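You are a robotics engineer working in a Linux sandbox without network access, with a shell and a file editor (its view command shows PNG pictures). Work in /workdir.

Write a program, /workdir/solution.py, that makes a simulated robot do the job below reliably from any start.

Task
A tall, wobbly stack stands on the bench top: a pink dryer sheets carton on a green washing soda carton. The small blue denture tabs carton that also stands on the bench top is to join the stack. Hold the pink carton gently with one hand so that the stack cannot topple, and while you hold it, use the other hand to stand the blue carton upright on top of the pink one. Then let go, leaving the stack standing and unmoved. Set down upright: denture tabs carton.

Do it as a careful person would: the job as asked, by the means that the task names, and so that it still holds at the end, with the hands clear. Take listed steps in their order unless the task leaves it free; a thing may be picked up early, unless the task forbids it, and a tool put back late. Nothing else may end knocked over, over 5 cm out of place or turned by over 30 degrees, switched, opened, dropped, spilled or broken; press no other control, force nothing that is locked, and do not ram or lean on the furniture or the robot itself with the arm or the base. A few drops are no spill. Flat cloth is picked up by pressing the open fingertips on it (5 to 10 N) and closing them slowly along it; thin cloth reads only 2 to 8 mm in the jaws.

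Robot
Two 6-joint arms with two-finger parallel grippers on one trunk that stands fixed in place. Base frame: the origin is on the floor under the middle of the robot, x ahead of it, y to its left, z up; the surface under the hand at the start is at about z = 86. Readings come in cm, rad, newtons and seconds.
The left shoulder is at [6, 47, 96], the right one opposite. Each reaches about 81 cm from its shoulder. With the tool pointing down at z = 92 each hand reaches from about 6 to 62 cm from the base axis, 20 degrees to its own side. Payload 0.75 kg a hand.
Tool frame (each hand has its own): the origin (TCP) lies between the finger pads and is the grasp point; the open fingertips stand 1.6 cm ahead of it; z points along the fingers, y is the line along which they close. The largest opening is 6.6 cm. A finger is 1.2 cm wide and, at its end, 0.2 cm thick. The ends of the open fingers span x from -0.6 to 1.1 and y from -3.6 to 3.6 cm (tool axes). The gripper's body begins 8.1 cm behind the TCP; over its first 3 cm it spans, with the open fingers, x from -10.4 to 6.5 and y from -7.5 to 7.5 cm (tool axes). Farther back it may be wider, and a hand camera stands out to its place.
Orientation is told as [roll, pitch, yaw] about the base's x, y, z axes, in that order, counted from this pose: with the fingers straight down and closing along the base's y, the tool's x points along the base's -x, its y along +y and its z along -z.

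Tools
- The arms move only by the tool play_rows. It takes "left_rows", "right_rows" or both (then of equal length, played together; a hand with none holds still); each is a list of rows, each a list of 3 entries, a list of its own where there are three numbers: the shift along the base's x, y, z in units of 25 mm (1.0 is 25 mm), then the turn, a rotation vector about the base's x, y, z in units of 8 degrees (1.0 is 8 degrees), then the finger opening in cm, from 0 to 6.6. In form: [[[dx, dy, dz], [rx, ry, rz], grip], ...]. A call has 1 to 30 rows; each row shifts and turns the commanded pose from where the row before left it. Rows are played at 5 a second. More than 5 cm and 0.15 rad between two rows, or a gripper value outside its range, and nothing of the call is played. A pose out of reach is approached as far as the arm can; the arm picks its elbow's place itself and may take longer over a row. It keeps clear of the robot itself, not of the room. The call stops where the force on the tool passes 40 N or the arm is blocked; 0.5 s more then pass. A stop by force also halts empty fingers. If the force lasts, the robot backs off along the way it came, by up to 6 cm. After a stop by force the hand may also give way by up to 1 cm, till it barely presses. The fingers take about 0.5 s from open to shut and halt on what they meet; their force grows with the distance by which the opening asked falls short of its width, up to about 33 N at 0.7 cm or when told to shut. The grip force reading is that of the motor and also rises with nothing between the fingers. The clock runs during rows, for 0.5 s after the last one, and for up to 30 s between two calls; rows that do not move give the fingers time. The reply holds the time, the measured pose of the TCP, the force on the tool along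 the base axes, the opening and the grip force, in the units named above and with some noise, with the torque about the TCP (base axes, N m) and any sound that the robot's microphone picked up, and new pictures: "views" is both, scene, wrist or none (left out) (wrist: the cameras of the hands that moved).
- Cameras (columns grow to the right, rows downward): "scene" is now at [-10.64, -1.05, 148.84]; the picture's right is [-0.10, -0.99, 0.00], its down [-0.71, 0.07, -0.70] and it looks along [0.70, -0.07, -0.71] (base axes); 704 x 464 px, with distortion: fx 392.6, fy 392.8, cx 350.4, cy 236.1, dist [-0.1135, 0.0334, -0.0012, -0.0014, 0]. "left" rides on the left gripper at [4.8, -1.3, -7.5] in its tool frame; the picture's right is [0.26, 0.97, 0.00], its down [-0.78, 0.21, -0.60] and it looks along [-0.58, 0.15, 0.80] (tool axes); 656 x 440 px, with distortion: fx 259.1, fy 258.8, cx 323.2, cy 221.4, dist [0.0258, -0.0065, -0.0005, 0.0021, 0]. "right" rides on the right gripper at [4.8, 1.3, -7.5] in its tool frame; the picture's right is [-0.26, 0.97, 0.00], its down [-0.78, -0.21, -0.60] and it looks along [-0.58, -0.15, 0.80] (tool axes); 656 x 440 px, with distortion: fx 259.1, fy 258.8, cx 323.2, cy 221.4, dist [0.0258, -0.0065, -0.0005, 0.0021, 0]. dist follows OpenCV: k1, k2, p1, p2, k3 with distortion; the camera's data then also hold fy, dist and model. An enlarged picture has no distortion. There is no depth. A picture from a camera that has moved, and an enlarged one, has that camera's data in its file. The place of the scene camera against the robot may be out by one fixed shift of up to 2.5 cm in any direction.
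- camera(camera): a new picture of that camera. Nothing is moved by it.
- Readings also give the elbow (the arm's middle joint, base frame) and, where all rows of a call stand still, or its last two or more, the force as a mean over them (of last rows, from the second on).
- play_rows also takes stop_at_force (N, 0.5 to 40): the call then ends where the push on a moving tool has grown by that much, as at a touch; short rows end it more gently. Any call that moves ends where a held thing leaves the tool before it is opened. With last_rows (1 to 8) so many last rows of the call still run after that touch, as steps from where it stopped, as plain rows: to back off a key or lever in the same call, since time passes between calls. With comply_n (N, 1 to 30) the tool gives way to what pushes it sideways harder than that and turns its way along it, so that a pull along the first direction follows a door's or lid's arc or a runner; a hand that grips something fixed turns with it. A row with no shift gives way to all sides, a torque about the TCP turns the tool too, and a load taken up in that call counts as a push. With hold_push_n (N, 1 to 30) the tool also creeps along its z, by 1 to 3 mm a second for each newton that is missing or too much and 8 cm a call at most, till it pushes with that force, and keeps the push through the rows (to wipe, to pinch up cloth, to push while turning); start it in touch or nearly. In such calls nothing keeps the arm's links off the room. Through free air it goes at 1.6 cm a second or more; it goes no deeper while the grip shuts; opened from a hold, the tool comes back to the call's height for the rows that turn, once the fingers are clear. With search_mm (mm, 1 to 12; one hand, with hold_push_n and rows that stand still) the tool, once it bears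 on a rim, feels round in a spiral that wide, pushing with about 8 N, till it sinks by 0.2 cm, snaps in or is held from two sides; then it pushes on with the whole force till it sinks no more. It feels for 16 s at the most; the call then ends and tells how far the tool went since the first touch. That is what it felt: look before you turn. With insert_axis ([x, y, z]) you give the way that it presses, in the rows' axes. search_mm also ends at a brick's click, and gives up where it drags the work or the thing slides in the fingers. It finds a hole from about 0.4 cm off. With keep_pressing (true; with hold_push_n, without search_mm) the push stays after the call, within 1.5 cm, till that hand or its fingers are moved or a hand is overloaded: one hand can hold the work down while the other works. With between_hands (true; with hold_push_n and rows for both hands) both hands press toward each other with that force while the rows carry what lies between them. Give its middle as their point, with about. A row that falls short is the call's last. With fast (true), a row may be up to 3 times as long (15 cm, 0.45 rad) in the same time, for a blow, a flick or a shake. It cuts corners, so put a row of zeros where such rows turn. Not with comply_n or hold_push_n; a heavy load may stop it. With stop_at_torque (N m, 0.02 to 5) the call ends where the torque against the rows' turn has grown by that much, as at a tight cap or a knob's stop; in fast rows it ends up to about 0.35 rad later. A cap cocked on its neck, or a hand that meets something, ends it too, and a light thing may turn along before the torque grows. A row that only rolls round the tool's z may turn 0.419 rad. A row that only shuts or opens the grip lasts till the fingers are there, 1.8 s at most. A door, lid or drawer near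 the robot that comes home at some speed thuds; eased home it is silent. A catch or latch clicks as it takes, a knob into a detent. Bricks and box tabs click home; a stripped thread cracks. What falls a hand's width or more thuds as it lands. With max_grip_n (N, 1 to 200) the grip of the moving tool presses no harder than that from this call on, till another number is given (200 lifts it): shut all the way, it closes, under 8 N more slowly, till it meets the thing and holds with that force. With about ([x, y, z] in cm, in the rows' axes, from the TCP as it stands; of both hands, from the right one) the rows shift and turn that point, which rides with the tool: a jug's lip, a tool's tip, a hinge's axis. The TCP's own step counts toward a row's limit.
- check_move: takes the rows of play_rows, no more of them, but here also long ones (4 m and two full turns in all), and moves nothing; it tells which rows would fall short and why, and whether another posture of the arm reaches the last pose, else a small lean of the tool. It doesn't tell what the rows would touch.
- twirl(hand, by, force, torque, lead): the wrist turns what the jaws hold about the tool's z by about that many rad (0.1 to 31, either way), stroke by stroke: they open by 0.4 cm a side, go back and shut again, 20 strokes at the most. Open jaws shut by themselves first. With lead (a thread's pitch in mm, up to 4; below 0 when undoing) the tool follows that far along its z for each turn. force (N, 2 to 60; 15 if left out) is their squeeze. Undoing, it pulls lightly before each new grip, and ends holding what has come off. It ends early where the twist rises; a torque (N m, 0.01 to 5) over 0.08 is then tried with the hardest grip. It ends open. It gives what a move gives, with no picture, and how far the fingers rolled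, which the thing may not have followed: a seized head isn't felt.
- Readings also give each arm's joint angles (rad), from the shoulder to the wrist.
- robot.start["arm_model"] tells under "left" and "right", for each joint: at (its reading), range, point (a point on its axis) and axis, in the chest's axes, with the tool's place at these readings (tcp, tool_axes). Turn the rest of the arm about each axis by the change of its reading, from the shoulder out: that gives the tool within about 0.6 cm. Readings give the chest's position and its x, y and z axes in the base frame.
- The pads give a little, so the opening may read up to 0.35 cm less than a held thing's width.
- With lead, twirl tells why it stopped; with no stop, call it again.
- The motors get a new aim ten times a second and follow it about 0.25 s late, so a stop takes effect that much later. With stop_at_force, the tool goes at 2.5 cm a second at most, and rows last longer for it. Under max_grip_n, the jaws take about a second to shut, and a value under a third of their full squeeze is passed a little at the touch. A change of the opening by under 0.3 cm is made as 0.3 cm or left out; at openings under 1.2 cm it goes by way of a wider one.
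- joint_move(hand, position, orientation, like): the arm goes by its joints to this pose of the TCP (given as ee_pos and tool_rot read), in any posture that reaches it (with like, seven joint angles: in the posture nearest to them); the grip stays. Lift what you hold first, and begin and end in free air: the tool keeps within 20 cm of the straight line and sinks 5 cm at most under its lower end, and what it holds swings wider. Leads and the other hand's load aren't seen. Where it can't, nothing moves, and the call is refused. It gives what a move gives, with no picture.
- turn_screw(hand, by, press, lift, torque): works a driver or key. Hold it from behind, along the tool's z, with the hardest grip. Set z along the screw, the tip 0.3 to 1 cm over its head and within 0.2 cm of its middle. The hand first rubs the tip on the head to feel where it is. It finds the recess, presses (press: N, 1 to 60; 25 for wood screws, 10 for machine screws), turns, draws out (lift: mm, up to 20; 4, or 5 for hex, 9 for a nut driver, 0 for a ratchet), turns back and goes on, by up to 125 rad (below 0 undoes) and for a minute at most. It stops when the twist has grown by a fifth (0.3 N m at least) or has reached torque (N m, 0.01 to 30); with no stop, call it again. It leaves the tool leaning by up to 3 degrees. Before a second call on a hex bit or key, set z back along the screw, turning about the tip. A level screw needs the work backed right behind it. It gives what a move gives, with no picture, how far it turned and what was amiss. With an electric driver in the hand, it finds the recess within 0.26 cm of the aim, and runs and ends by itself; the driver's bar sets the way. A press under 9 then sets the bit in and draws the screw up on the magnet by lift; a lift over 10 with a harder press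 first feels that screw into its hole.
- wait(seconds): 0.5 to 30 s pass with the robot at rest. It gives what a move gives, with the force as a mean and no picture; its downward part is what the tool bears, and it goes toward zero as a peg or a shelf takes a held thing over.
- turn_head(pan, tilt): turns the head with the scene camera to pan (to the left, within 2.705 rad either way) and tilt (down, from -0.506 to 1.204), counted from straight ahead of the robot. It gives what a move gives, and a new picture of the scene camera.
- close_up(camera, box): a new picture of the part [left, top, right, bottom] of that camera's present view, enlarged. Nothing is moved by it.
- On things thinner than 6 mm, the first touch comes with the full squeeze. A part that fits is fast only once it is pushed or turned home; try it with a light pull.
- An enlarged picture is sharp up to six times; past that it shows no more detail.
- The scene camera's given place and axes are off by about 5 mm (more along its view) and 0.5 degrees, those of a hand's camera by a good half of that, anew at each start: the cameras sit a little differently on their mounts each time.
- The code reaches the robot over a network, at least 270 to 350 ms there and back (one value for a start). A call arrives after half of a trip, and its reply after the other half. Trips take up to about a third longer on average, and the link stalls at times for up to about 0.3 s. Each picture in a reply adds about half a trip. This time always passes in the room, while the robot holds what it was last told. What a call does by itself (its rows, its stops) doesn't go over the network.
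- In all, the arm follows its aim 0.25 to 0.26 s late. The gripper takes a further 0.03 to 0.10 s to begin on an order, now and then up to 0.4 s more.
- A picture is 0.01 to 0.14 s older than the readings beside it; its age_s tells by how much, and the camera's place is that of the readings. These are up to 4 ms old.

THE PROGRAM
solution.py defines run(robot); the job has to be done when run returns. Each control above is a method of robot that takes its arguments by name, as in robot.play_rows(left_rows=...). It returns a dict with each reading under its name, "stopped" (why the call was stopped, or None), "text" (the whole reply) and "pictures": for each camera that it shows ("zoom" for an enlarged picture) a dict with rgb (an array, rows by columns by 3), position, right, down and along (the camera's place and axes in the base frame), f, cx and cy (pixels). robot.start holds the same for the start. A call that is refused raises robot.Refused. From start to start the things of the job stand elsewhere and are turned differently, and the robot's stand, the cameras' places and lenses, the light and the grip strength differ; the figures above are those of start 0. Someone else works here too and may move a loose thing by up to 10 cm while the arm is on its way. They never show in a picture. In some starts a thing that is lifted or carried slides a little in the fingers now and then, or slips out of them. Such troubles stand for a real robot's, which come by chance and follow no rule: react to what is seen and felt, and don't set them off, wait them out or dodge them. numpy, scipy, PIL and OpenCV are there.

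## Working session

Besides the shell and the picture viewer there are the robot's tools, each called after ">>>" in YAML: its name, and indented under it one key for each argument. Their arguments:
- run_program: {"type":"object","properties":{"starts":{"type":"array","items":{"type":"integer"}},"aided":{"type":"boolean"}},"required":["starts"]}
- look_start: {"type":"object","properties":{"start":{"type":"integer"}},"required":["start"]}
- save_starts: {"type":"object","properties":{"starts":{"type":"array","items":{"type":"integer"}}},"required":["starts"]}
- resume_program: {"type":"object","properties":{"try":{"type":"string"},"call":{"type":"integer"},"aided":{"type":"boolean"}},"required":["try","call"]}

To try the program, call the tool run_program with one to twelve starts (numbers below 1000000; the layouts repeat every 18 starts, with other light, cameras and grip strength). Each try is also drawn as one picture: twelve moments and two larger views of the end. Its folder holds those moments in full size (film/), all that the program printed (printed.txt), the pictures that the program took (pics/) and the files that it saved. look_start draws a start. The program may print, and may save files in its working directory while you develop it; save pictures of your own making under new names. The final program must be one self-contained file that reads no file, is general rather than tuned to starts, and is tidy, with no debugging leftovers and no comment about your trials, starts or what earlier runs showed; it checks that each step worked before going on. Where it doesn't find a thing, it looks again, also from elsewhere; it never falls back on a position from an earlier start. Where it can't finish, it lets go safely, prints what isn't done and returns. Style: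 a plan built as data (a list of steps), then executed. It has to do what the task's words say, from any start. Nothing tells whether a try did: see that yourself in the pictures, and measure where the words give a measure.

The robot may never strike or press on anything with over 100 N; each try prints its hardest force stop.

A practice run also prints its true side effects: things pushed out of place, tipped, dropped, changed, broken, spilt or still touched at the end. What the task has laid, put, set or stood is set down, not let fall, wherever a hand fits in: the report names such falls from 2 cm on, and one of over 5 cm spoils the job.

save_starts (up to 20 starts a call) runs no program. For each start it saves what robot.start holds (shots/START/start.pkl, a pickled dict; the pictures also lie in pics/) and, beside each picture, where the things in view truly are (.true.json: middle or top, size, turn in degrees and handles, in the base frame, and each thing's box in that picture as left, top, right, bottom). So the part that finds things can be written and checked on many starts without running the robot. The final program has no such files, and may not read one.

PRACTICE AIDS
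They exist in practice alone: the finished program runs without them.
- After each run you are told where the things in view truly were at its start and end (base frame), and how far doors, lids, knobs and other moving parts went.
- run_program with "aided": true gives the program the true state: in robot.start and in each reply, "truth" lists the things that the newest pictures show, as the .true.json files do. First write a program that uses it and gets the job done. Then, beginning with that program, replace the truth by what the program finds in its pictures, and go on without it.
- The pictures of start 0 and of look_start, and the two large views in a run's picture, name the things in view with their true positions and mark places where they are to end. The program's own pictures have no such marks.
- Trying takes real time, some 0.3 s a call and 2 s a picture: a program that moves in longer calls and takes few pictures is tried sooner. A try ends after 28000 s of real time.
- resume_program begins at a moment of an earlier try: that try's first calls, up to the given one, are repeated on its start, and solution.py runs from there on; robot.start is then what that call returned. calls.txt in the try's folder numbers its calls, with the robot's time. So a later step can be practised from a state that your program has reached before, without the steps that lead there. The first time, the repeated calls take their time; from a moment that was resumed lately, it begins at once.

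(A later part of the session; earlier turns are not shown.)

>>> run_program:
  starts: [300,301,302,303,304,305,306,307,308]

```text
start 300: the program ran to its end; ended at 218 s after 82 calls; force stops 0; side effects: none; picture: runs/029_start300/film.png
truly, at the start (base frame, cm): dryer sheets box middle [41.0, 5.0, 108.5], turned -90.0 degrees; denture tabs box middle [41.6, -21.8, 91.2], turned 96.0 degrees; hair colour box middle [35.0, 30.0, 91.2], turned -90.0 degrees; toothbrush head middle [58.8, -53.0, 104.9], turned -90.0 degrees; ultraviolet steriliser box start button middle [52.8, 45.9, 91.2], slid to -0.0 (shut 0.0, open 0.3); electric toothbrush power button middle [57.4, -53.0, 96.5], slid to -0.0 (shut 0.0, open 0.3); ultraviolet steriliser box lid middle [54.9, 59.0, 91.7], turned to -0.0 degrees (shut 0.0, open 100.0); electric toothbrush middle [59.0, -53.0, 93.5], turned -90.0 degrees; ultraviolet steriliser box middle [55.0, 56.6, 88.5], turned -90.0 degrees; brush washer pad middle [57.0, 33.0, 89.3], turned to 0.0 degrees (shut 0.0, open 360.0); brush washer middle [57.0, 31.5, 89.8], turned -90.0 degrees; bench jug middle [57.5, -25.0, 93.2], turned 0.0 degrees; rechargeable battery middle [51.9, -70.0, 86.7], turned -94.0 degrees
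truly, at the end (base frame, cm): dryer sheets box middle [41.0, 5.1, 108.5], turned -90.0 degrees; denture tabs box middle [40.9, 5.2, 121.2], turned -94.0 degrees; hair colour box middle [35.0, 30.0, 91.2], turned -90.0 degrees; toothbrush head middle [58.8, -53.0, 104.9], turned -90.0 degrees; ultraviolet steriliser box start button middle [52.8, 45.9, 91.2], slid to -0.0 (shut 0.0, open 0.3); electric toothbrush power button middle [57.4, -53.0, 96.5], slid to -0.0 (shut 0.0, open 0.3); ultraviolet steriliser box lid middle [54.9, 59.0, 91.7], turned to -0.0 degrees (shut 0.0, open 100.0); electric toothbrush middle [59.0, -53.0, 93.5], turned -90.0 degrees; ultraviolet steriliser box middle [55.0, 56.6, 88.5], turned -90.0 degrees; brush washer pad middle [57.0, 33.0, 89.3], turned to 0.0 degrees (shut 0.0, open 360.0); brush washer middle [57.0, 31.5, 89.8], turned -90.0 degrees; bench jug middle [57.5, -25.0, 93.2], turned 0.0 degrees; brush washer switch middle [55.8, 26.1, 89.3], slid to 0.0 (shut 0.0, open 1.8); rechargeable battery middle [51.9, -70.0, 86.7], turned -94.0 degrees
truly, parts that move: ultraviolet steriliser box start button slides from 0 (shut) to 3 (open) mm: -0 at the start, -0 to -0 on the way, -0 at the end; electric toothbrush power button slides from 0 (shut) to 3 (open) mm: -0 at the start, -0 to -0 on the way, -0 at the end; ultraviolet steriliser box lid turns from 0 (shut) to 100 (open) degrees: -0 at the start, -0 to -0 on the way, -0 at the end; brush washer pad turns from 0 (shut) to 360 (open) degrees: 0 at the start, 0 to 0 on the way, 0 at the end; brush washer switch slides from 0 (shut) to 18 (open) mm: 0 at the start, 0 to 0 on the way, 0 at the end; bench third top drawer slides from 0 (shut) to 400 (open) mm: 0 at the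 start, 0 to 0 on the way, 0 at the end; roller heater switch slides from 0 (shut) to 18 (open) mm: 0 at the start, 0 to 0 on the way, 0 at the end; straightener arm turns from 0 (shut) to 9 (open) degrees: 9 at the start, 9 to 9 on the way, 9 at the end
Done: the blue carton stands on the stack, and both hands are clear.

start 301: the program ran to its end; ended at 255 s after 94 calls; force stops 0; side effects: none; picture: runs/029_start301/film.png
truly, at the start (base frame, cm): dryer sheets box middle [41.0, 0.0, 108.5], turned -90.0 degrees; denture tabs box middle [43.5, -23.8, 91.2], turned 81.0 degrees; toothbrush head middle [58.8, -58.0, 104.9], turned -90.0 degrees; hair colour box middle [35.0, 25.0, 91.2], turned -90.0 degrees; ultraviolet steriliser box start button middle [52.8, 40.9, 91.2], slid to -0.0 (shut 0.0, open 0.3); electric toothbrush power button middle [57.4, -58.0, 96.5], slid to -0.0 (shut 0.0, open 0.3); ultraviolet steriliser box lid middle [54.9, 54.0, 91.7], turned to -0.0 degrees (shut 0.0, open 100.0); ultraviolet steriliser box middle [55.0, 51.6, 88.5], turned -90.0 degrees; electric toothbrush middle [59.0, -58.0, 93.5], turned -90.0 degrees; bench jug middle [57.5, -30.0, 93.2], turned 0.0 degrees; brush washer pad middle [57.0, 28.0, 89.3], turned to 0.0 degrees (shut 0.0, open 360.0); brush washer middle [57.0, 26.5, 89.8], turned -90.0 degrees
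truly, at the end (base frame, cm): dryer sheets box middle [40.9, 0.1, 108.5], turned -90.0 degrees; denture tabs box middle [40.5, 0.1, 121.2], turned 91.0 degrees; toothbrush head middle [58.8, -58.0, 104.9], turned -90.0 degrees; hair colour box middle [35.0, 25.0, 91.2], turned -90.0 degrees; ultraviolet steriliser box start button middle [52.8, 40.9, 91.2], slid to -0.0 (shut 0.0, open 0.3); electric toothbrush power button middle [57.4, -58.0, 96.5], slid to -0.0 (shut 0.0, open 0.3); ultraviolet steriliser box lid middle [54.9, 54.0, 91.7], turned to -0.0 degrees (shut 0.0, open 100.0); ultraviolet steriliser box middle [55.0, 51.6, 88.5], turned -90.0 degrees; electric toothbrush middle [59.0, -58.0, 93.5], turned -90.0 degrees; bench jug middle [57.5, -30.0, 93.2], turned 0.0 degrees; brush washer pad middle [57.0, 28.0, 89.3], turned to 0.0 degrees (shut 0.0, open 360.0); brush washer middle [57.0, 26.5, 89.8], turned -90.0 degrees
truly, parts that move: ultraviolet steriliser box start button slides from 0 (shut) to 3 (open) mm: -0 at the start, -0 to -0 on the way, -0 at the end; electric toothbrush power button slides from 0 (shut) to 3 (open) mm: -0 at the start, -0 to -0 on the way, -0 at the end; ultraviolet steriliser box lid turns from 0 (shut) to 100 (open) degrees: -0 at the start, -0 to -0 on the way, -0 at the end; brush washer pad turns from 0 (shut) to 360 (open) degrees: 0 at the start, 0 to 0 on the way, 0 at the end; straightener arm turns from 0 (shut) to 9 (open) degrees: 9 at the start, 9 to 9 on the way, 9 at the end; roller heater switch slides from 0 (shut) to 18 (open) mm: 0 at the start, 0 to 0 on the way, 0 at the end; bench third top drawer slides from 0 (shut) to 400 (open) mm: 0 at the start, 0 to 0 on the way, 0 at the end; brush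 washer switch slides from 0 (shut) to 18 (open) mm: 0 at the start, 0 to 0 on the way, 0 at the end
Could not pick up the blue carton: the blue carton has slid in the fingers.
Done: the blue carton stands on the stack, and both hands are clear.

start 302: the program ran to its end; ended at 218 s after 85 calls; force stops 0; side effects: none; picture: runs/029_start302/film.png
truly, at the start (base frame, cm): dryer sheets box middle [41.0, 5.0, 108.5], turned -90.0 degrees; denture tabs box middle [38.1, -7.4, 91.2], turned 104.0 degrees; hair colour box middle [35.0, 30.0, 91.2], turned -90.0 degrees; toothbrush head middle [58.8, -53.0, 104.9], turned -90.0 degrees; ultraviolet steriliser box start button middle [52.8, 45.9, 91.2], slid to -0.0 (shut 0.0, open 0.3); electric toothbrush power button middle [57.4, -53.0, 96.5], slid to -0.0 (shut 0.0, open 0.3); ultraviolet steriliser box lid middle [54.9, 59.0, 91.7], turned to -0.0 degrees (shut 0.0, open 100.0); electric toothbrush middle [59.0, -53.0, 93.5], turned -90.0 degrees; ultraviolet steriliser box middle [55.0, 56.6, 88.5], turned -90.0 degrees; brush washer pad middle [57.0, 33.0, 89.3], turned to 0.0 degrees (shut 0.0, open 360.0); brush washer middle [57.0, 31.5, 89.8], turned -90.0 degrees; bench jug middle [57.5, -25.0, 93.2], turned 0.0 degrees; brush washer switch middle [55.8, 26.1, 89.3], slid to 0.0 (shut 0.0, open 1.8); rechargeable battery middle [51.9, -70.0, 86.7], turned -94.0 degrees
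truly, at the end (base frame, cm): dryer sheets box middle [40.9, 5.0, 108.5], turned -90.0 degrees; denture tabs box middle [41.3, 5.1, 121.2], turned 90.0 degrees; hair colour box middle [35.0, 30.0, 91.2], turned -90.0 degrees; toothbrush head middle [58.8, -53.0, 104.9], turned -90.0 degrees; ultraviolet steriliser box start button middle [52.8, 45.9, 91.2], slid to -0.0 (shut 0.0, open 0.3); electric toothbrush power button middle [57.4, -53.0, 96.5], slid to -0.0 (shut 0.0, open 0.3); ultraviolet steriliser box lid middle [54.9, 59.0, 91.7], turned to -0.0 degrees (shut 0.0, open 100.0); electric toothbrush middle [59.0, -53.0, 93.5], turned -90.0 degrees; ultraviolet steriliser box middle [55.0, 56.6, 88.5], turned -90.0 degrees; brush washer pad middle [57.0, 33.0, 89.3], turned to 0.0 degrees (shut 0.0, open 360.0); brush washer middle [57.0, 31.5, 89.8], turned -90.0 degrees; bench jug middle [57.5, -25.0, 93.2], turned 0.0 degrees; brush washer switch middle [55.8, 26.1, 89.3], slid to 0.0 (shut 0.0, open 1.8); rechargeable battery middle [51.9, -70.0, 86.7], turned -94.0 degrees
truly, parts that move: ultraviolet steriliser box start button slides from 0 (shut) to 3 (open) mm: -0 at the start, -0 to -0 on the way, -0 at the end; electric toothbrush power button slides from 0 (shut) to 3 (open) mm: -0 at the start, -0 to -0 on the way, -0 at the end; ultraviolet steriliser box lid turns from 0 (shut) to 100 (open) degrees: -0 at the start, -0 to -0 on the way, -0 at the end; brush washer pad turns from 0 (shut) to 360 (open) degrees: 0 at the start, 0 to 0 on the way, 0 at the end; brush washer switch slides from 0 (shut) to 18 (open) mm: 0 at the start, 0 to 0 on the way, 0 at the end; bench third top drawer slides from 0 (shut) to 400 (open) mm: 0 at the start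, 0 to 0 on the way, 0 at the end; roller heater switch slides from 0 (shut) to 18 (open) mm: 0 at the start, 0 to 0 on the way, 0 at the end; straightener arm turns from 0 (shut) to 9 (open) degrees: 9 at the start, 9 to 9 on the way, 9 at the end
Done: the blue carton stands on the stack, and both hands are clear.

start 303: the program ran to its end; ended at 146 s after 53 calls; force stops 0; side effects: none; picture: runs/029_start303/film.png
truly, at the start (base frame, cm): dryer sheets box middle [46.0, 0.0, 108.5], turned -90.0 degrees; denture tabs box middle [38.9, -24.2, 91.2], turned 127.0 degrees; hair colour box middle [40.0, 25.0, 91.2], turned -90.0 degrees; toothbrush head middle [63.8, -58.0, 104.9], turned -90.0 degrees; ultraviolet steriliser box start button middle [57.8, 40.9, 91.2], slid to -0.0 (shut 0.0, open 0.3); ultraviolet steriliser box lid middle [59.9, 54.0, 91.7], turned to -0.0 degrees (shut 0.0, open 100.0); electric toothbrush power button middle [62.4, -58.0, 96.5], slid to -0.0 (shut 0.0, open 0.3); ultraviolet steriliser box middle [60.0, 51.6, 88.5], turned -90.0 degrees; electric toothbrush middle [64.0, -58.0, 93.5], turned -90.0 degrees; bench jug middle [62.5, -30.0, 93.2], turned 0.0 degrees
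truly, at the end (base frame, cm): dryer sheets box middle [46.0, 0.0, 108.5], turned -90.0 degrees; denture tabs box middle [45.6, -0.1, 121.2], turned -89.0 degrees; hair colour box middle [40.0, 25.0, 91.2], turned -90.0 degrees; toothbrush head middle [63.8, -58.0, 104.9], turned -90.0 degrees; ultraviolet steriliser box start button middle [57.8, 40.9, 91.2], slid to -0.0 (shut 0.0, open 0.3); ultraviolet steriliser box lid middle [59.9, 54.0, 91.7], turned to -0.0 degrees (shut 0.0, open 100.0); electric toothbrush power button middle [62.4, -58.0, 96.5], slid to -0.0 (shut 0.0, open 0.3); ultraviolet steriliser box middle [60.0, 51.6, 88.5], turned -90.0 degrees; electric toothbrush middle [64.0, -58.0, 93.5], turned -90.0 degrees; bench jug middle [62.5, -30.0, 93.2], turned 0.0 degrees
truly, parts that move: ultraviolet steriliser box start button slides from 0 (shut) to 3 (open) mm: -0 at the start, -0 to -0 on the way, -0 at the end; ultraviolet steriliser box lid turns from 0 (shut) to 100 (open) degrees: -0 at the start, -0 to -0 on the way, -0 at the end; electric toothbrush power button slides from 0 (shut) to 3 (open) mm: -0 at the start, -0 to -0 on the way, -0 at the end; brush washer switch slides from 0 (shut) to 18 (open) mm: 0 at the start, 0 to 0 on the way, 0 at the end; brush washer pad turns from 0 (shut) to 360 (open) degrees: 0 at the start, 0 to 0 on the way, 0 at the end; wax warmer dial turns from 0 (shut) to 180 (open) degrees: 0 at the start, 0 to 0 on the way, 0 at the end; bench third top drawer slides from 0 (shut) to 400 (open) mm: 0 at the start, 0 to 0 on the way, 0 at the end; wax warmer lid turns from 0 (shut) to 105 (open) degrees: -0 at the start, -0 to -0 on the way, -0 at the end
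Done: the blue carton stands on the stack, and both hands are clear.

start 304: the program ran to its end; ended at 223 s after 85 calls; force stops 0; side effects: none; picture: runs/029_start304/film.png
truly, at the start (base frame, cm): dryer sheets box middle [41.0, 5.0, 108.5], turned -90.0 degrees; denture tabs box middle [35.8, -7.3, 91.2], turned 74.0 degrees; hair colour box middle [35.0, 30.0, 91.2], turned -90.0 degrees; toothbrush head middle [58.8, -53.0, 104.9], turned -90.0 degrees; ultraviolet steriliser box start button middle [52.8, 45.9, 91.2], slid to -0.0 (shut 0.0, open 0.3); electric toothbrush power button middle [57.4, -53.0, 96.5], slid to -0.0 (shut 0.0, open 0.3); ultraviolet steriliser box lid middle [54.9, 59.0, 91.7], turned to -0.0 degrees (shut 0.0, open 100.0); electric toothbrush middle [59.0, -53.0, 93.5], turned -90.0 degrees; ultraviolet steriliser box middle [55.0, 56.6, 88.5], turned -90.0 degrees; brush washer pad middle [57.0, 33.0, 89.3], turned to 0.0 degrees (shut 0.0, open 360.0); brush washer middle [57.0, 31.5, 89.8], turned -90.0 degrees; bench jug middle [57.5, -25.0, 93.2], turned 0.0 degrees; brush washer switch middle [55.8, 26.1, 89.3], slid to 0.0 (shut 0.0, open 1.8); rechargeable battery middle [51.9, -70.0, 86.7], turned -94.0 degrees
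truly, at the end (base frame, cm): dryer sheets box middle [40.9, 5.1, 108.5], turned -90.0 degrees; denture tabs box middle [40.9, 5.3, 121.2], turned 91.0 degrees; hair colour box middle [35.0, 30.0, 91.2], turned -90.0 degrees; toothbrush head middle [58.8, -53.0, 104.9], turned -90.0 degrees; ultraviolet steriliser box start button middle [52.8, 45.9, 91.2], slid to -0.0 (shut 0.0, open 0.3); electric toothbrush power button middle [57.4, -53.0, 96.5], slid to -0.0 (shut 0.0, open 0.3); ultraviolet steriliser box lid middle [54.9, 59.0, 91.7], turned to -0.0 degrees (shut 0.0, open 100.0); electric toothbrush middle [59.0, -53.0, 93.5], turned -90.0 degrees; ultraviolet steriliser box middle [55.0, 56.6, 88.5], turned -90.0 degrees; brush washer pad middle [57.0, 33.0, 89.3], turned to 0.0 degrees (shut 0.0, open 360.0); brush washer middle [57.0, 31.5, 89.8], turned -90.0 degrees; bench jug middle [57.5, -25.0, 93.2], turned 0.0 degrees; brush washer switch middle [55.8, 26.1, 89.3], slid to 0.0 (shut 0.0, open 1.8); rechargeable battery middle [51.9, -70.0, 86.7], turned -94.0 degrees
truly, parts that move: ultraviolet steriliser box start button slides from 0 (shut) to 3 (open) mm: -0 at the start, -0 to -0 on the way, -0 at the end; electric toothbrush power button slides from 0 (shut) to 3 (open) mm: -0 at the start, -0 to -0 on the way, -0 at the end; ultraviolet steriliser box lid turns from 0 (shut) to 100 (open) degrees: -0 at the start, -0 to -0 on the way, -0 at the end; brush washer pad turns from 0 (shut) to 360 (open) degrees: 0 at the start, 0 to 0 on the way, 0 at the end; brush washer switch slides from 0 (shut) to 18 (open) mm: 0 at the start, 0 to 0 on the way, 0 at the end; bench third top drawer slides from 0 (shut) to 400 (open) mm: 0 at the start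, 0 to 0 on the way, 0 at the end; wax warmer dial turns from 0 (shut) to 180 (open) degrees: 0 at the start, 0 to 0 on the way, 0 at the end; wax warmer lid turns from 0 (shut) to 105 (open) degrees: -0 at the start, -0 to -0 on the way, -0 at the end
Could not pick up the blue carton: the blue carton has slid in the fingers.
Done: the blue carton stands on the stack, and both hands are clear.

start 305: the program ran to its end; ended at 174 s after 67 calls; force stops 0; side effects: none; picture: runs/029_start305/film.png
truly, at the start (base frame, cm): dryer sheets box middle [41.0, 5.0, 108.5], turned -90.0 degrees; denture tabs box middle [31.9, -2.2, 91.2], turned -54.0 degrees; hair colour box middle [35.0, 30.0, 91.2], turned -90.0 degrees; toothbrush head middle [58.8, -53.0, 104.9], turned -90.0 degrees; ultraviolet steriliser box start button middle [52.8, 45.9, 91.2], slid to -0.0 (shut 0.0, open 0.3); electric toothbrush power button middle [57.4, -53.0, 96.5], slid to -0.0 (shut 0.0, open 0.3); ultraviolet steriliser box lid middle [54.9, 59.0, 91.7], turned to -0.0 degrees (shut 0.0, open 100.0); electric toothbrush middle [59.0, -53.0, 93.5], turned -90.0 degrees; ultraviolet steriliser box middle [55.0, 56.6, 88.5], turned -90.0 degrees; brush washer pad middle [57.0, 33.0, 89.3], turned to 0.0 degrees (shut 0.0, open 360.0); brush washer middle [57.0, 31.5, 89.8], turned -90.0 degrees; bench jug middle [57.5, -25.0, 93.2], turned 0.0 degrees; brush washer switch middle [55.8, 26.1, 89.3], slid to 0.0 (shut 0.0, open 1.8); rechargeable battery middle [51.9, -70.0, 86.7], turned -94.0 degrees
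truly, at the end (base frame, cm): dryer sheets box middle [41.1, 4.8, 108.5], turned -90.0 degrees; denture tabs box middle [41.1, 5.2, 121.2], turned -89.0 degrees; hair colour box middle [35.0, 30.0, 91.2], turned -90.0 degrees; toothbrush head middle [58.8, -53.0, 104.9], turned -90.0 degrees; ultraviolet steriliser box start button middle [52.8, 45.9, 91.2], slid to -0.0 (shut 0.0, open 0.3); electric toothbrush power button middle [57.4, -53.0, 96.5], slid to -0.0 (shut 0.0, open 0.3); ultraviolet steriliser box lid middle [54.9, 59.0, 91.7], turned to -0.0 degrees (shut 0.0, open 100.0); electric toothbrush middle [59.0, -53.0, 93.5], turned -90.0 degrees; ultraviolet steriliser box middle [55.0, 56.6, 88.5], turned -90.0 degrees; brush washer pad middle [57.0, 33.0, 89.3], turned to 0.0 degrees (shut 0.0, open 360.0); brush washer middle [57.0, 31.5, 89.8], turned -90.0 degrees; bench jug middle [57.5, -25.0, 93.2], turned 0.0 degrees; brush washer switch middle [55.8, 26.1, 89.3], slid to 0.0 (shut 0.0, open 1.8); rechargeable battery middle [51.9, -70.0, 86.7], turned -94.0 degrees
truly, parts that move: ultraviolet steriliser box start button slides from 0 (shut) to 3 (open) mm: -0 at the start, -0 to -0 on the way, -0 at the end; electric toothbrush power button slides from 0 (shut) to 3 (open) mm: -0 at the start, -0 to -0 on the way, -0 at the end; ultraviolet steriliser box lid turns from 0 (shut) to 100 (open) degrees: -0 at the start, -0 to -0 on the way, -0 at the end; brush washer pad turns from 0 (shut) to 360 (open) degrees: 0 at the start, 0 to 0 on the way, 0 at the end; brush washer switch slides from 0 (shut) to 18 (open) mm: 0 at the start, 0 to 0 on the way, 0 at the end; roller heater switch slides from 0 (shut) to 18 (open) mm: 0 at the start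, 0 to 0 on the way, 0 at the end; wax warmer dial turns from 0 (shut) to 180 (open) degrees: 0 at the start, 0 to 0 on the way, 0 at the end; bench third top drawer slides from 0 (shut) to 400 (open) mm: 0 at the start, 0 to 0 on the way, 0 at the end
Done: the blue carton stands on the stack, and both hands are clear.

start 306: the program ran to its end; ended at 155 s after 57 calls; force stops 0; side effects: none; picture: runs/029_start306/film.png
truly, at the start (base frame, cm): dryer sheets box middle [41.0, 0.0, 108.5], turned -90.0 degrees; denture tabs box middle [37.6, -32.0, 91.2], turned 178.0 degrees; toothbrush head middle [58.8, -58.0, 104.9], turned -90.0 degrees; hair colour box middle [35.0, 25.0, 91.2], turned -90.0 degrees; ultraviolet steriliser box start button middle [52.8, 40.9, 91.2], slid to -0.0 (shut 0.0, open 0.3); ultraviolet steriliser box lid middle [54.9, 54.0, 91.7], turned to -0.0 degrees (shut 0.0, open 100.0); electric toothbrush power button middle [57.4, -58.0, 96.5], slid to -0.0 (shut 0.0, open 0.3); ultraviolet steriliser box middle [55.0, 51.6, 88.5], turned -90.0 degrees; electric toothbrush middle [59.0, -58.0, 93.5], turned -90.0 degrees; bench jug middle [57.5, -30.0, 93.2], turned 0.0 degrees; brush washer pad middle [57.0, 28.0, 89.3], turned to 0.0 degrees (shut 0.0, open 360.0); brush washer middle [57.0, 26.5, 89.8], turned -90.0 degrees
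truly, at the end (base frame, cm): dryer sheets box middle [40.9, 0.1, 108.5], turned -90.0 degrees; denture tabs box middle [40.6, 0.3, 121.2], turned -89.0 degrees; toothbrush head middle [58.8, -58.0, 104.9], turned -90.0 degrees; hair colour box middle [35.0, 25.0, 91.2], turned -90.0 degrees; ultraviolet steriliser box start button middle [52.8, 40.9, 91.2], slid to -0.0 (shut 0.0, open 0.3); ultraviolet steriliser box lid middle [54.9, 54.0, 91.7], turned to -0.0 degrees (shut 0.0, open 100.0); electric toothbrush power button middle [57.4, -58.0, 96.5], slid to -0.0 (shut 0.0, open 0.3); ultraviolet steriliser box middle [55.0, 51.6, 88.5], turned -90.0 degrees; electric toothbrush middle [59.0, -58.0, 93.5], turned -90.0 degrees; bench jug middle [57.5, -30.0, 93.2], turned 0.0 degrees; brush washer pad middle [57.0, 28.0, 89.3], turned to 0.0 degrees (shut 0.0, open 360.0); brush washer middle [57.0, 26.5, 89.8], turned -90.0 degrees
truly, parts that move: ultraviolet steriliser box start button slides from 0 (shut) to 3 (open) mm: -0 at the start, -0 to -0 on the way, -0 at the end; ultraviolet steriliser box lid turns from 0 (shut) to 100 (open) degrees: -0 at the start, -0 to -0 on the way, -0 at the end; electric toothbrush power button slides from 0 (shut) to 3 (open) mm: -0 at the start, -0 to -0 on the way, -0 at the end; brush washer pad turns from 0 (shut) to 360 (open) degrees: 0 at the start, 0 to 0 on the way, 0 at the end; brush washer switch slides from 0 (shut) to 18 (open) mm: 0 at the start, 0 to 0 on the way, 0 at the end; bench third top drawer slides from 0 (shut) to 400 (open) mm: 0 at the start, 0 to 0 on the way, 0 at the end; wax warmer dial turns from 0 (shut) to 180 (open) degrees: 0 at the start, 0 to 0 on the way, 0 at the end; straightener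 arm turns from 0 (shut) to 9 (open) degrees: 9 at the start, 9 to 9 on the way, 9 at the end
Done: the blue carton stands on the stack, and both hands are clear.

start 307: the program ran to its end; ended at 138 s after 52 calls; force stops 0; side effects: none; picture: runs/029_start307/film.png
truly, at the start (base frame, cm): dryer sheets box middle [46.0, 5.0, 108.5], turned -90.0 degrees; denture tabs box middle [52.6, -9.9, 91.2], turned -171.0 degrees; hair colour box middle [40.0, 30.0, 91.2], turned -90.0 degrees; toothbrush head middle [63.8, -53.0, 104.9], turned -90.0 degrees; ultraviolet steriliser box start button middle [57.8, 45.9, 91.2], slid to -0.0 (shut 0.0, open 0.3); electric toothbrush power button middle [62.4, -53.0, 96.5], slid to -0.0 (shut 0.0, open 0.3); ultraviolet steriliser box lid middle [59.9, 59.0, 91.7], turned to -0.0 degrees (shut 0.0, open 100.0); electric toothbrush middle [64.0, -53.0, 93.5], turned -90.0 degrees; ultraviolet steriliser box middle [60.0, 56.6, 88.5], turned -90.0 degrees; brush washer pad middle [62.0, 33.0, 89.3], turned to 0.0 degrees (shut 0.0, open 360.0); brush washer middle [62.0, 31.5, 89.8], turned -90.0 degrees; bench jug middle [62.5, -25.0, 93.2], turned 0.0 degrees
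truly, at the end (base frame, cm): dryer sheets box middle [45.9, 5.0, 108.5], turned -90.0 degrees; denture tabs box middle [45.3, 4.9, 121.2], turned -109.0 degrees; hair colour box middle [40.0, 30.0, 91.2], turned -90.0 degrees; toothbrush head middle [63.8, -53.0, 104.9], turned -90.0 degrees; ultraviolet steriliser box start button middle [57.8, 45.9, 91.2], slid to -0.0 (shut 0.0, open 0.3); electric toothbrush power button middle [62.4, -53.0, 96.5], slid to -0.0 (shut 0.0, open 0.3); ultraviolet steriliser box lid middle [59.9, 59.0, 91.7], turned to -0.0 degrees (shut 0.0, open 100.0); electric toothbrush middle [64.0, -53.0, 93.5], turned -90.0 degrees; ultraviolet steriliser box middle [60.0, 56.6, 88.5], turned -90.0 degrees; brush washer pad middle [62.0, 33.0, 89.3], turned to 0.0 degrees (shut 0.0, open 360.0); bench light switch middle [14.0, -88.6, 115.0], turned to 14.0 degrees (shut 0.0, open 14.0)
truly, parts that move: ultraviolet steriliser box start button slides from 0 (shut) to 3 (open) mm: -0 at the start, -0 to -0 on the way, -0 at the end; electric toothbrush power button slides from 0 (shut) to 3 (open) mm: -0 at the start, -0 to -0 on the way, -0 at the end; ultraviolet steriliser box lid turns from 0 (shut) to 100 (open) degrees: -0 at the start, -0 to -0 on the way, -0 at the end; brush washer pad turns from 0 (shut) to 360 (open) degrees: 0 at the start, 0 to 0 on the way, 0 at the end; brush washer switch slides from 0 (shut) to 18 (open) mm: 0 at the start, 0 to 0 on the way, 0 at the end; wax warmer dial turns from 0 (shut) to 180 (open) degrees: 0 at the start, 0 to 0 on the way, 0 at the end; bench third top drawer slides from 0 (shut) to 400 (open) mm: 0 at the start, 0 to 0 on the way, 0 at the end; roller heater switch slides from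 0 (shut) to 18 (open) mm: 0 at the start, 0 to 0 on the way, 0 at the end
Done: the blue carton stands on the stack, and both hands are clear.

start 308: the program ran to its end; ended at 207 s after 80 calls; force stops 0; side effects: none; picture: runs/029_start308/film.png
truly, at the start (base frame, cm): dryer sheets box middle [41.0, 5.0, 108.5], turned -90.0 degrees; denture tabs box middle [44.0, -15.8, 91.2], turned 88.0 degrees; hair colour box middle [35.0, 30.0, 91.2], turned -90.0 degrees; toothbrush head middle [58.8, -53.0, 104.9], turned -90.0 degrees; ultraviolet steriliser box start button middle [52.8, 45.9, 91.2], slid to -0.0 (shut 0.0, open 0.3); electric toothbrush power button middle [57.4, -53.0, 96.5], slid to -0.0 (shut 0.0, open 0.3); ultraviolet steriliser box lid middle [54.9, 59.0, 91.7], turned to -0.0 degrees (shut 0.0, open 100.0); electric toothbrush middle [59.0, -53.0, 93.5], turned -90.0 degrees; ultraviolet steriliser box middle [55.0, 56.6, 88.5], turned -90.0 degrees; brush washer pad middle [57.0, 33.0, 89.3], turned to 0.0 degrees (shut 0.0, open 360.0); bench jug middle [57.5, -25.0, 93.2], turned 0.0 degrees; brush washer middle [57.0, 31.5, 89.8], turned -90.0 degrees; brush washer switch middle [55.8, 26.1, 89.3], slid to 0.0 (shut 0.0, open 1.8); rechargeable battery middle [51.9, -70.0, 86.7], turned -94.0 degrees
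truly, at the end (base frame, cm): dryer sheets box middle [40.9, 5.0, 108.5], turned -90.0 degrees; denture tabs box middle [41.0, 4.9, 121.2], turned 91.0 degrees; hair colour box middle [35.0, 30.0, 91.2], turned -90.0 degrees; toothbrush head middle [58.8, -53.0, 104.9], turned -90.0 degrees; ultraviolet steriliser box start button middle [52.8, 45.9, 91.2], slid to -0.0 (shut 0.0, open 0.3); electric toothbrush power button middle [57.4, -53.0, 96.5], slid to -0.0 (shut 0.0, open 0.3); ultraviolet steriliser box lid middle [54.9, 59.0, 91.7], turned to -0.0 degrees (shut 0.0, open 100.0); electric toothbrush middle [59.0, -53.0, 93.5], turned -90.0 degrees; ultraviolet steriliser box middle [55.0, 56.6, 88.5], turned -90.0 degrees; brush washer pad middle [57.0, 33.0, 89.3], turned to 0.0 degrees (shut 0.0, open 360.0); brush washer middle [57.0, 31.5, 89.8], turned -90.0 degrees; bench jug middle [57.5, -25.0, 93.2], turned 0.0 degrees; brush washer switch middle [55.8, 26.1, 89.3], slid to 0.0 (shut 0.0, open 1.8); rechargeable battery middle [51.9, -70.0, 86.7], turned -94.0 degrees
truly, parts that move: ultraviolet steriliser box start button slides from 0 (shut) to 3 (open) mm: -0 at the start, -0 to -0 on the way, -0 at the end; electric toothbrush power button slides from 0 (shut) to 3 (open) mm: -0 at the start, -0 to -0 on the way, -0 at the end; ultraviolet steriliser box lid turns from 0 (shut) to 100 (open) degrees: -0 at the start, -0 to -0 on the way, -0 at the end; brush washer pad turns from 0 (shut) to 360 (open) degrees: 0 at the start, 0 to 0 on the way, 0 at the end; brush washer switch slides from 0 (shut) to 18 (open) mm: 0 at the start, 0 to 0 on the way, 0 at the end; roller heater switch slides from 0 (shut) to 18 (open) mm: 0 at the start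, 0 to 0 on the way, 0 at the end; straightener arm turns from 0 (shut) to 9 (open) degrees: 9 at the start, 9 to 9 on the way, 9 at the end; bench third top drawer slides from 0 (shut) to 400 (open) mm: 0 at the start, 0 to 0 on the way, 0 at the end
Done: the blue carton stands on the stack, and both hands are clear.
```

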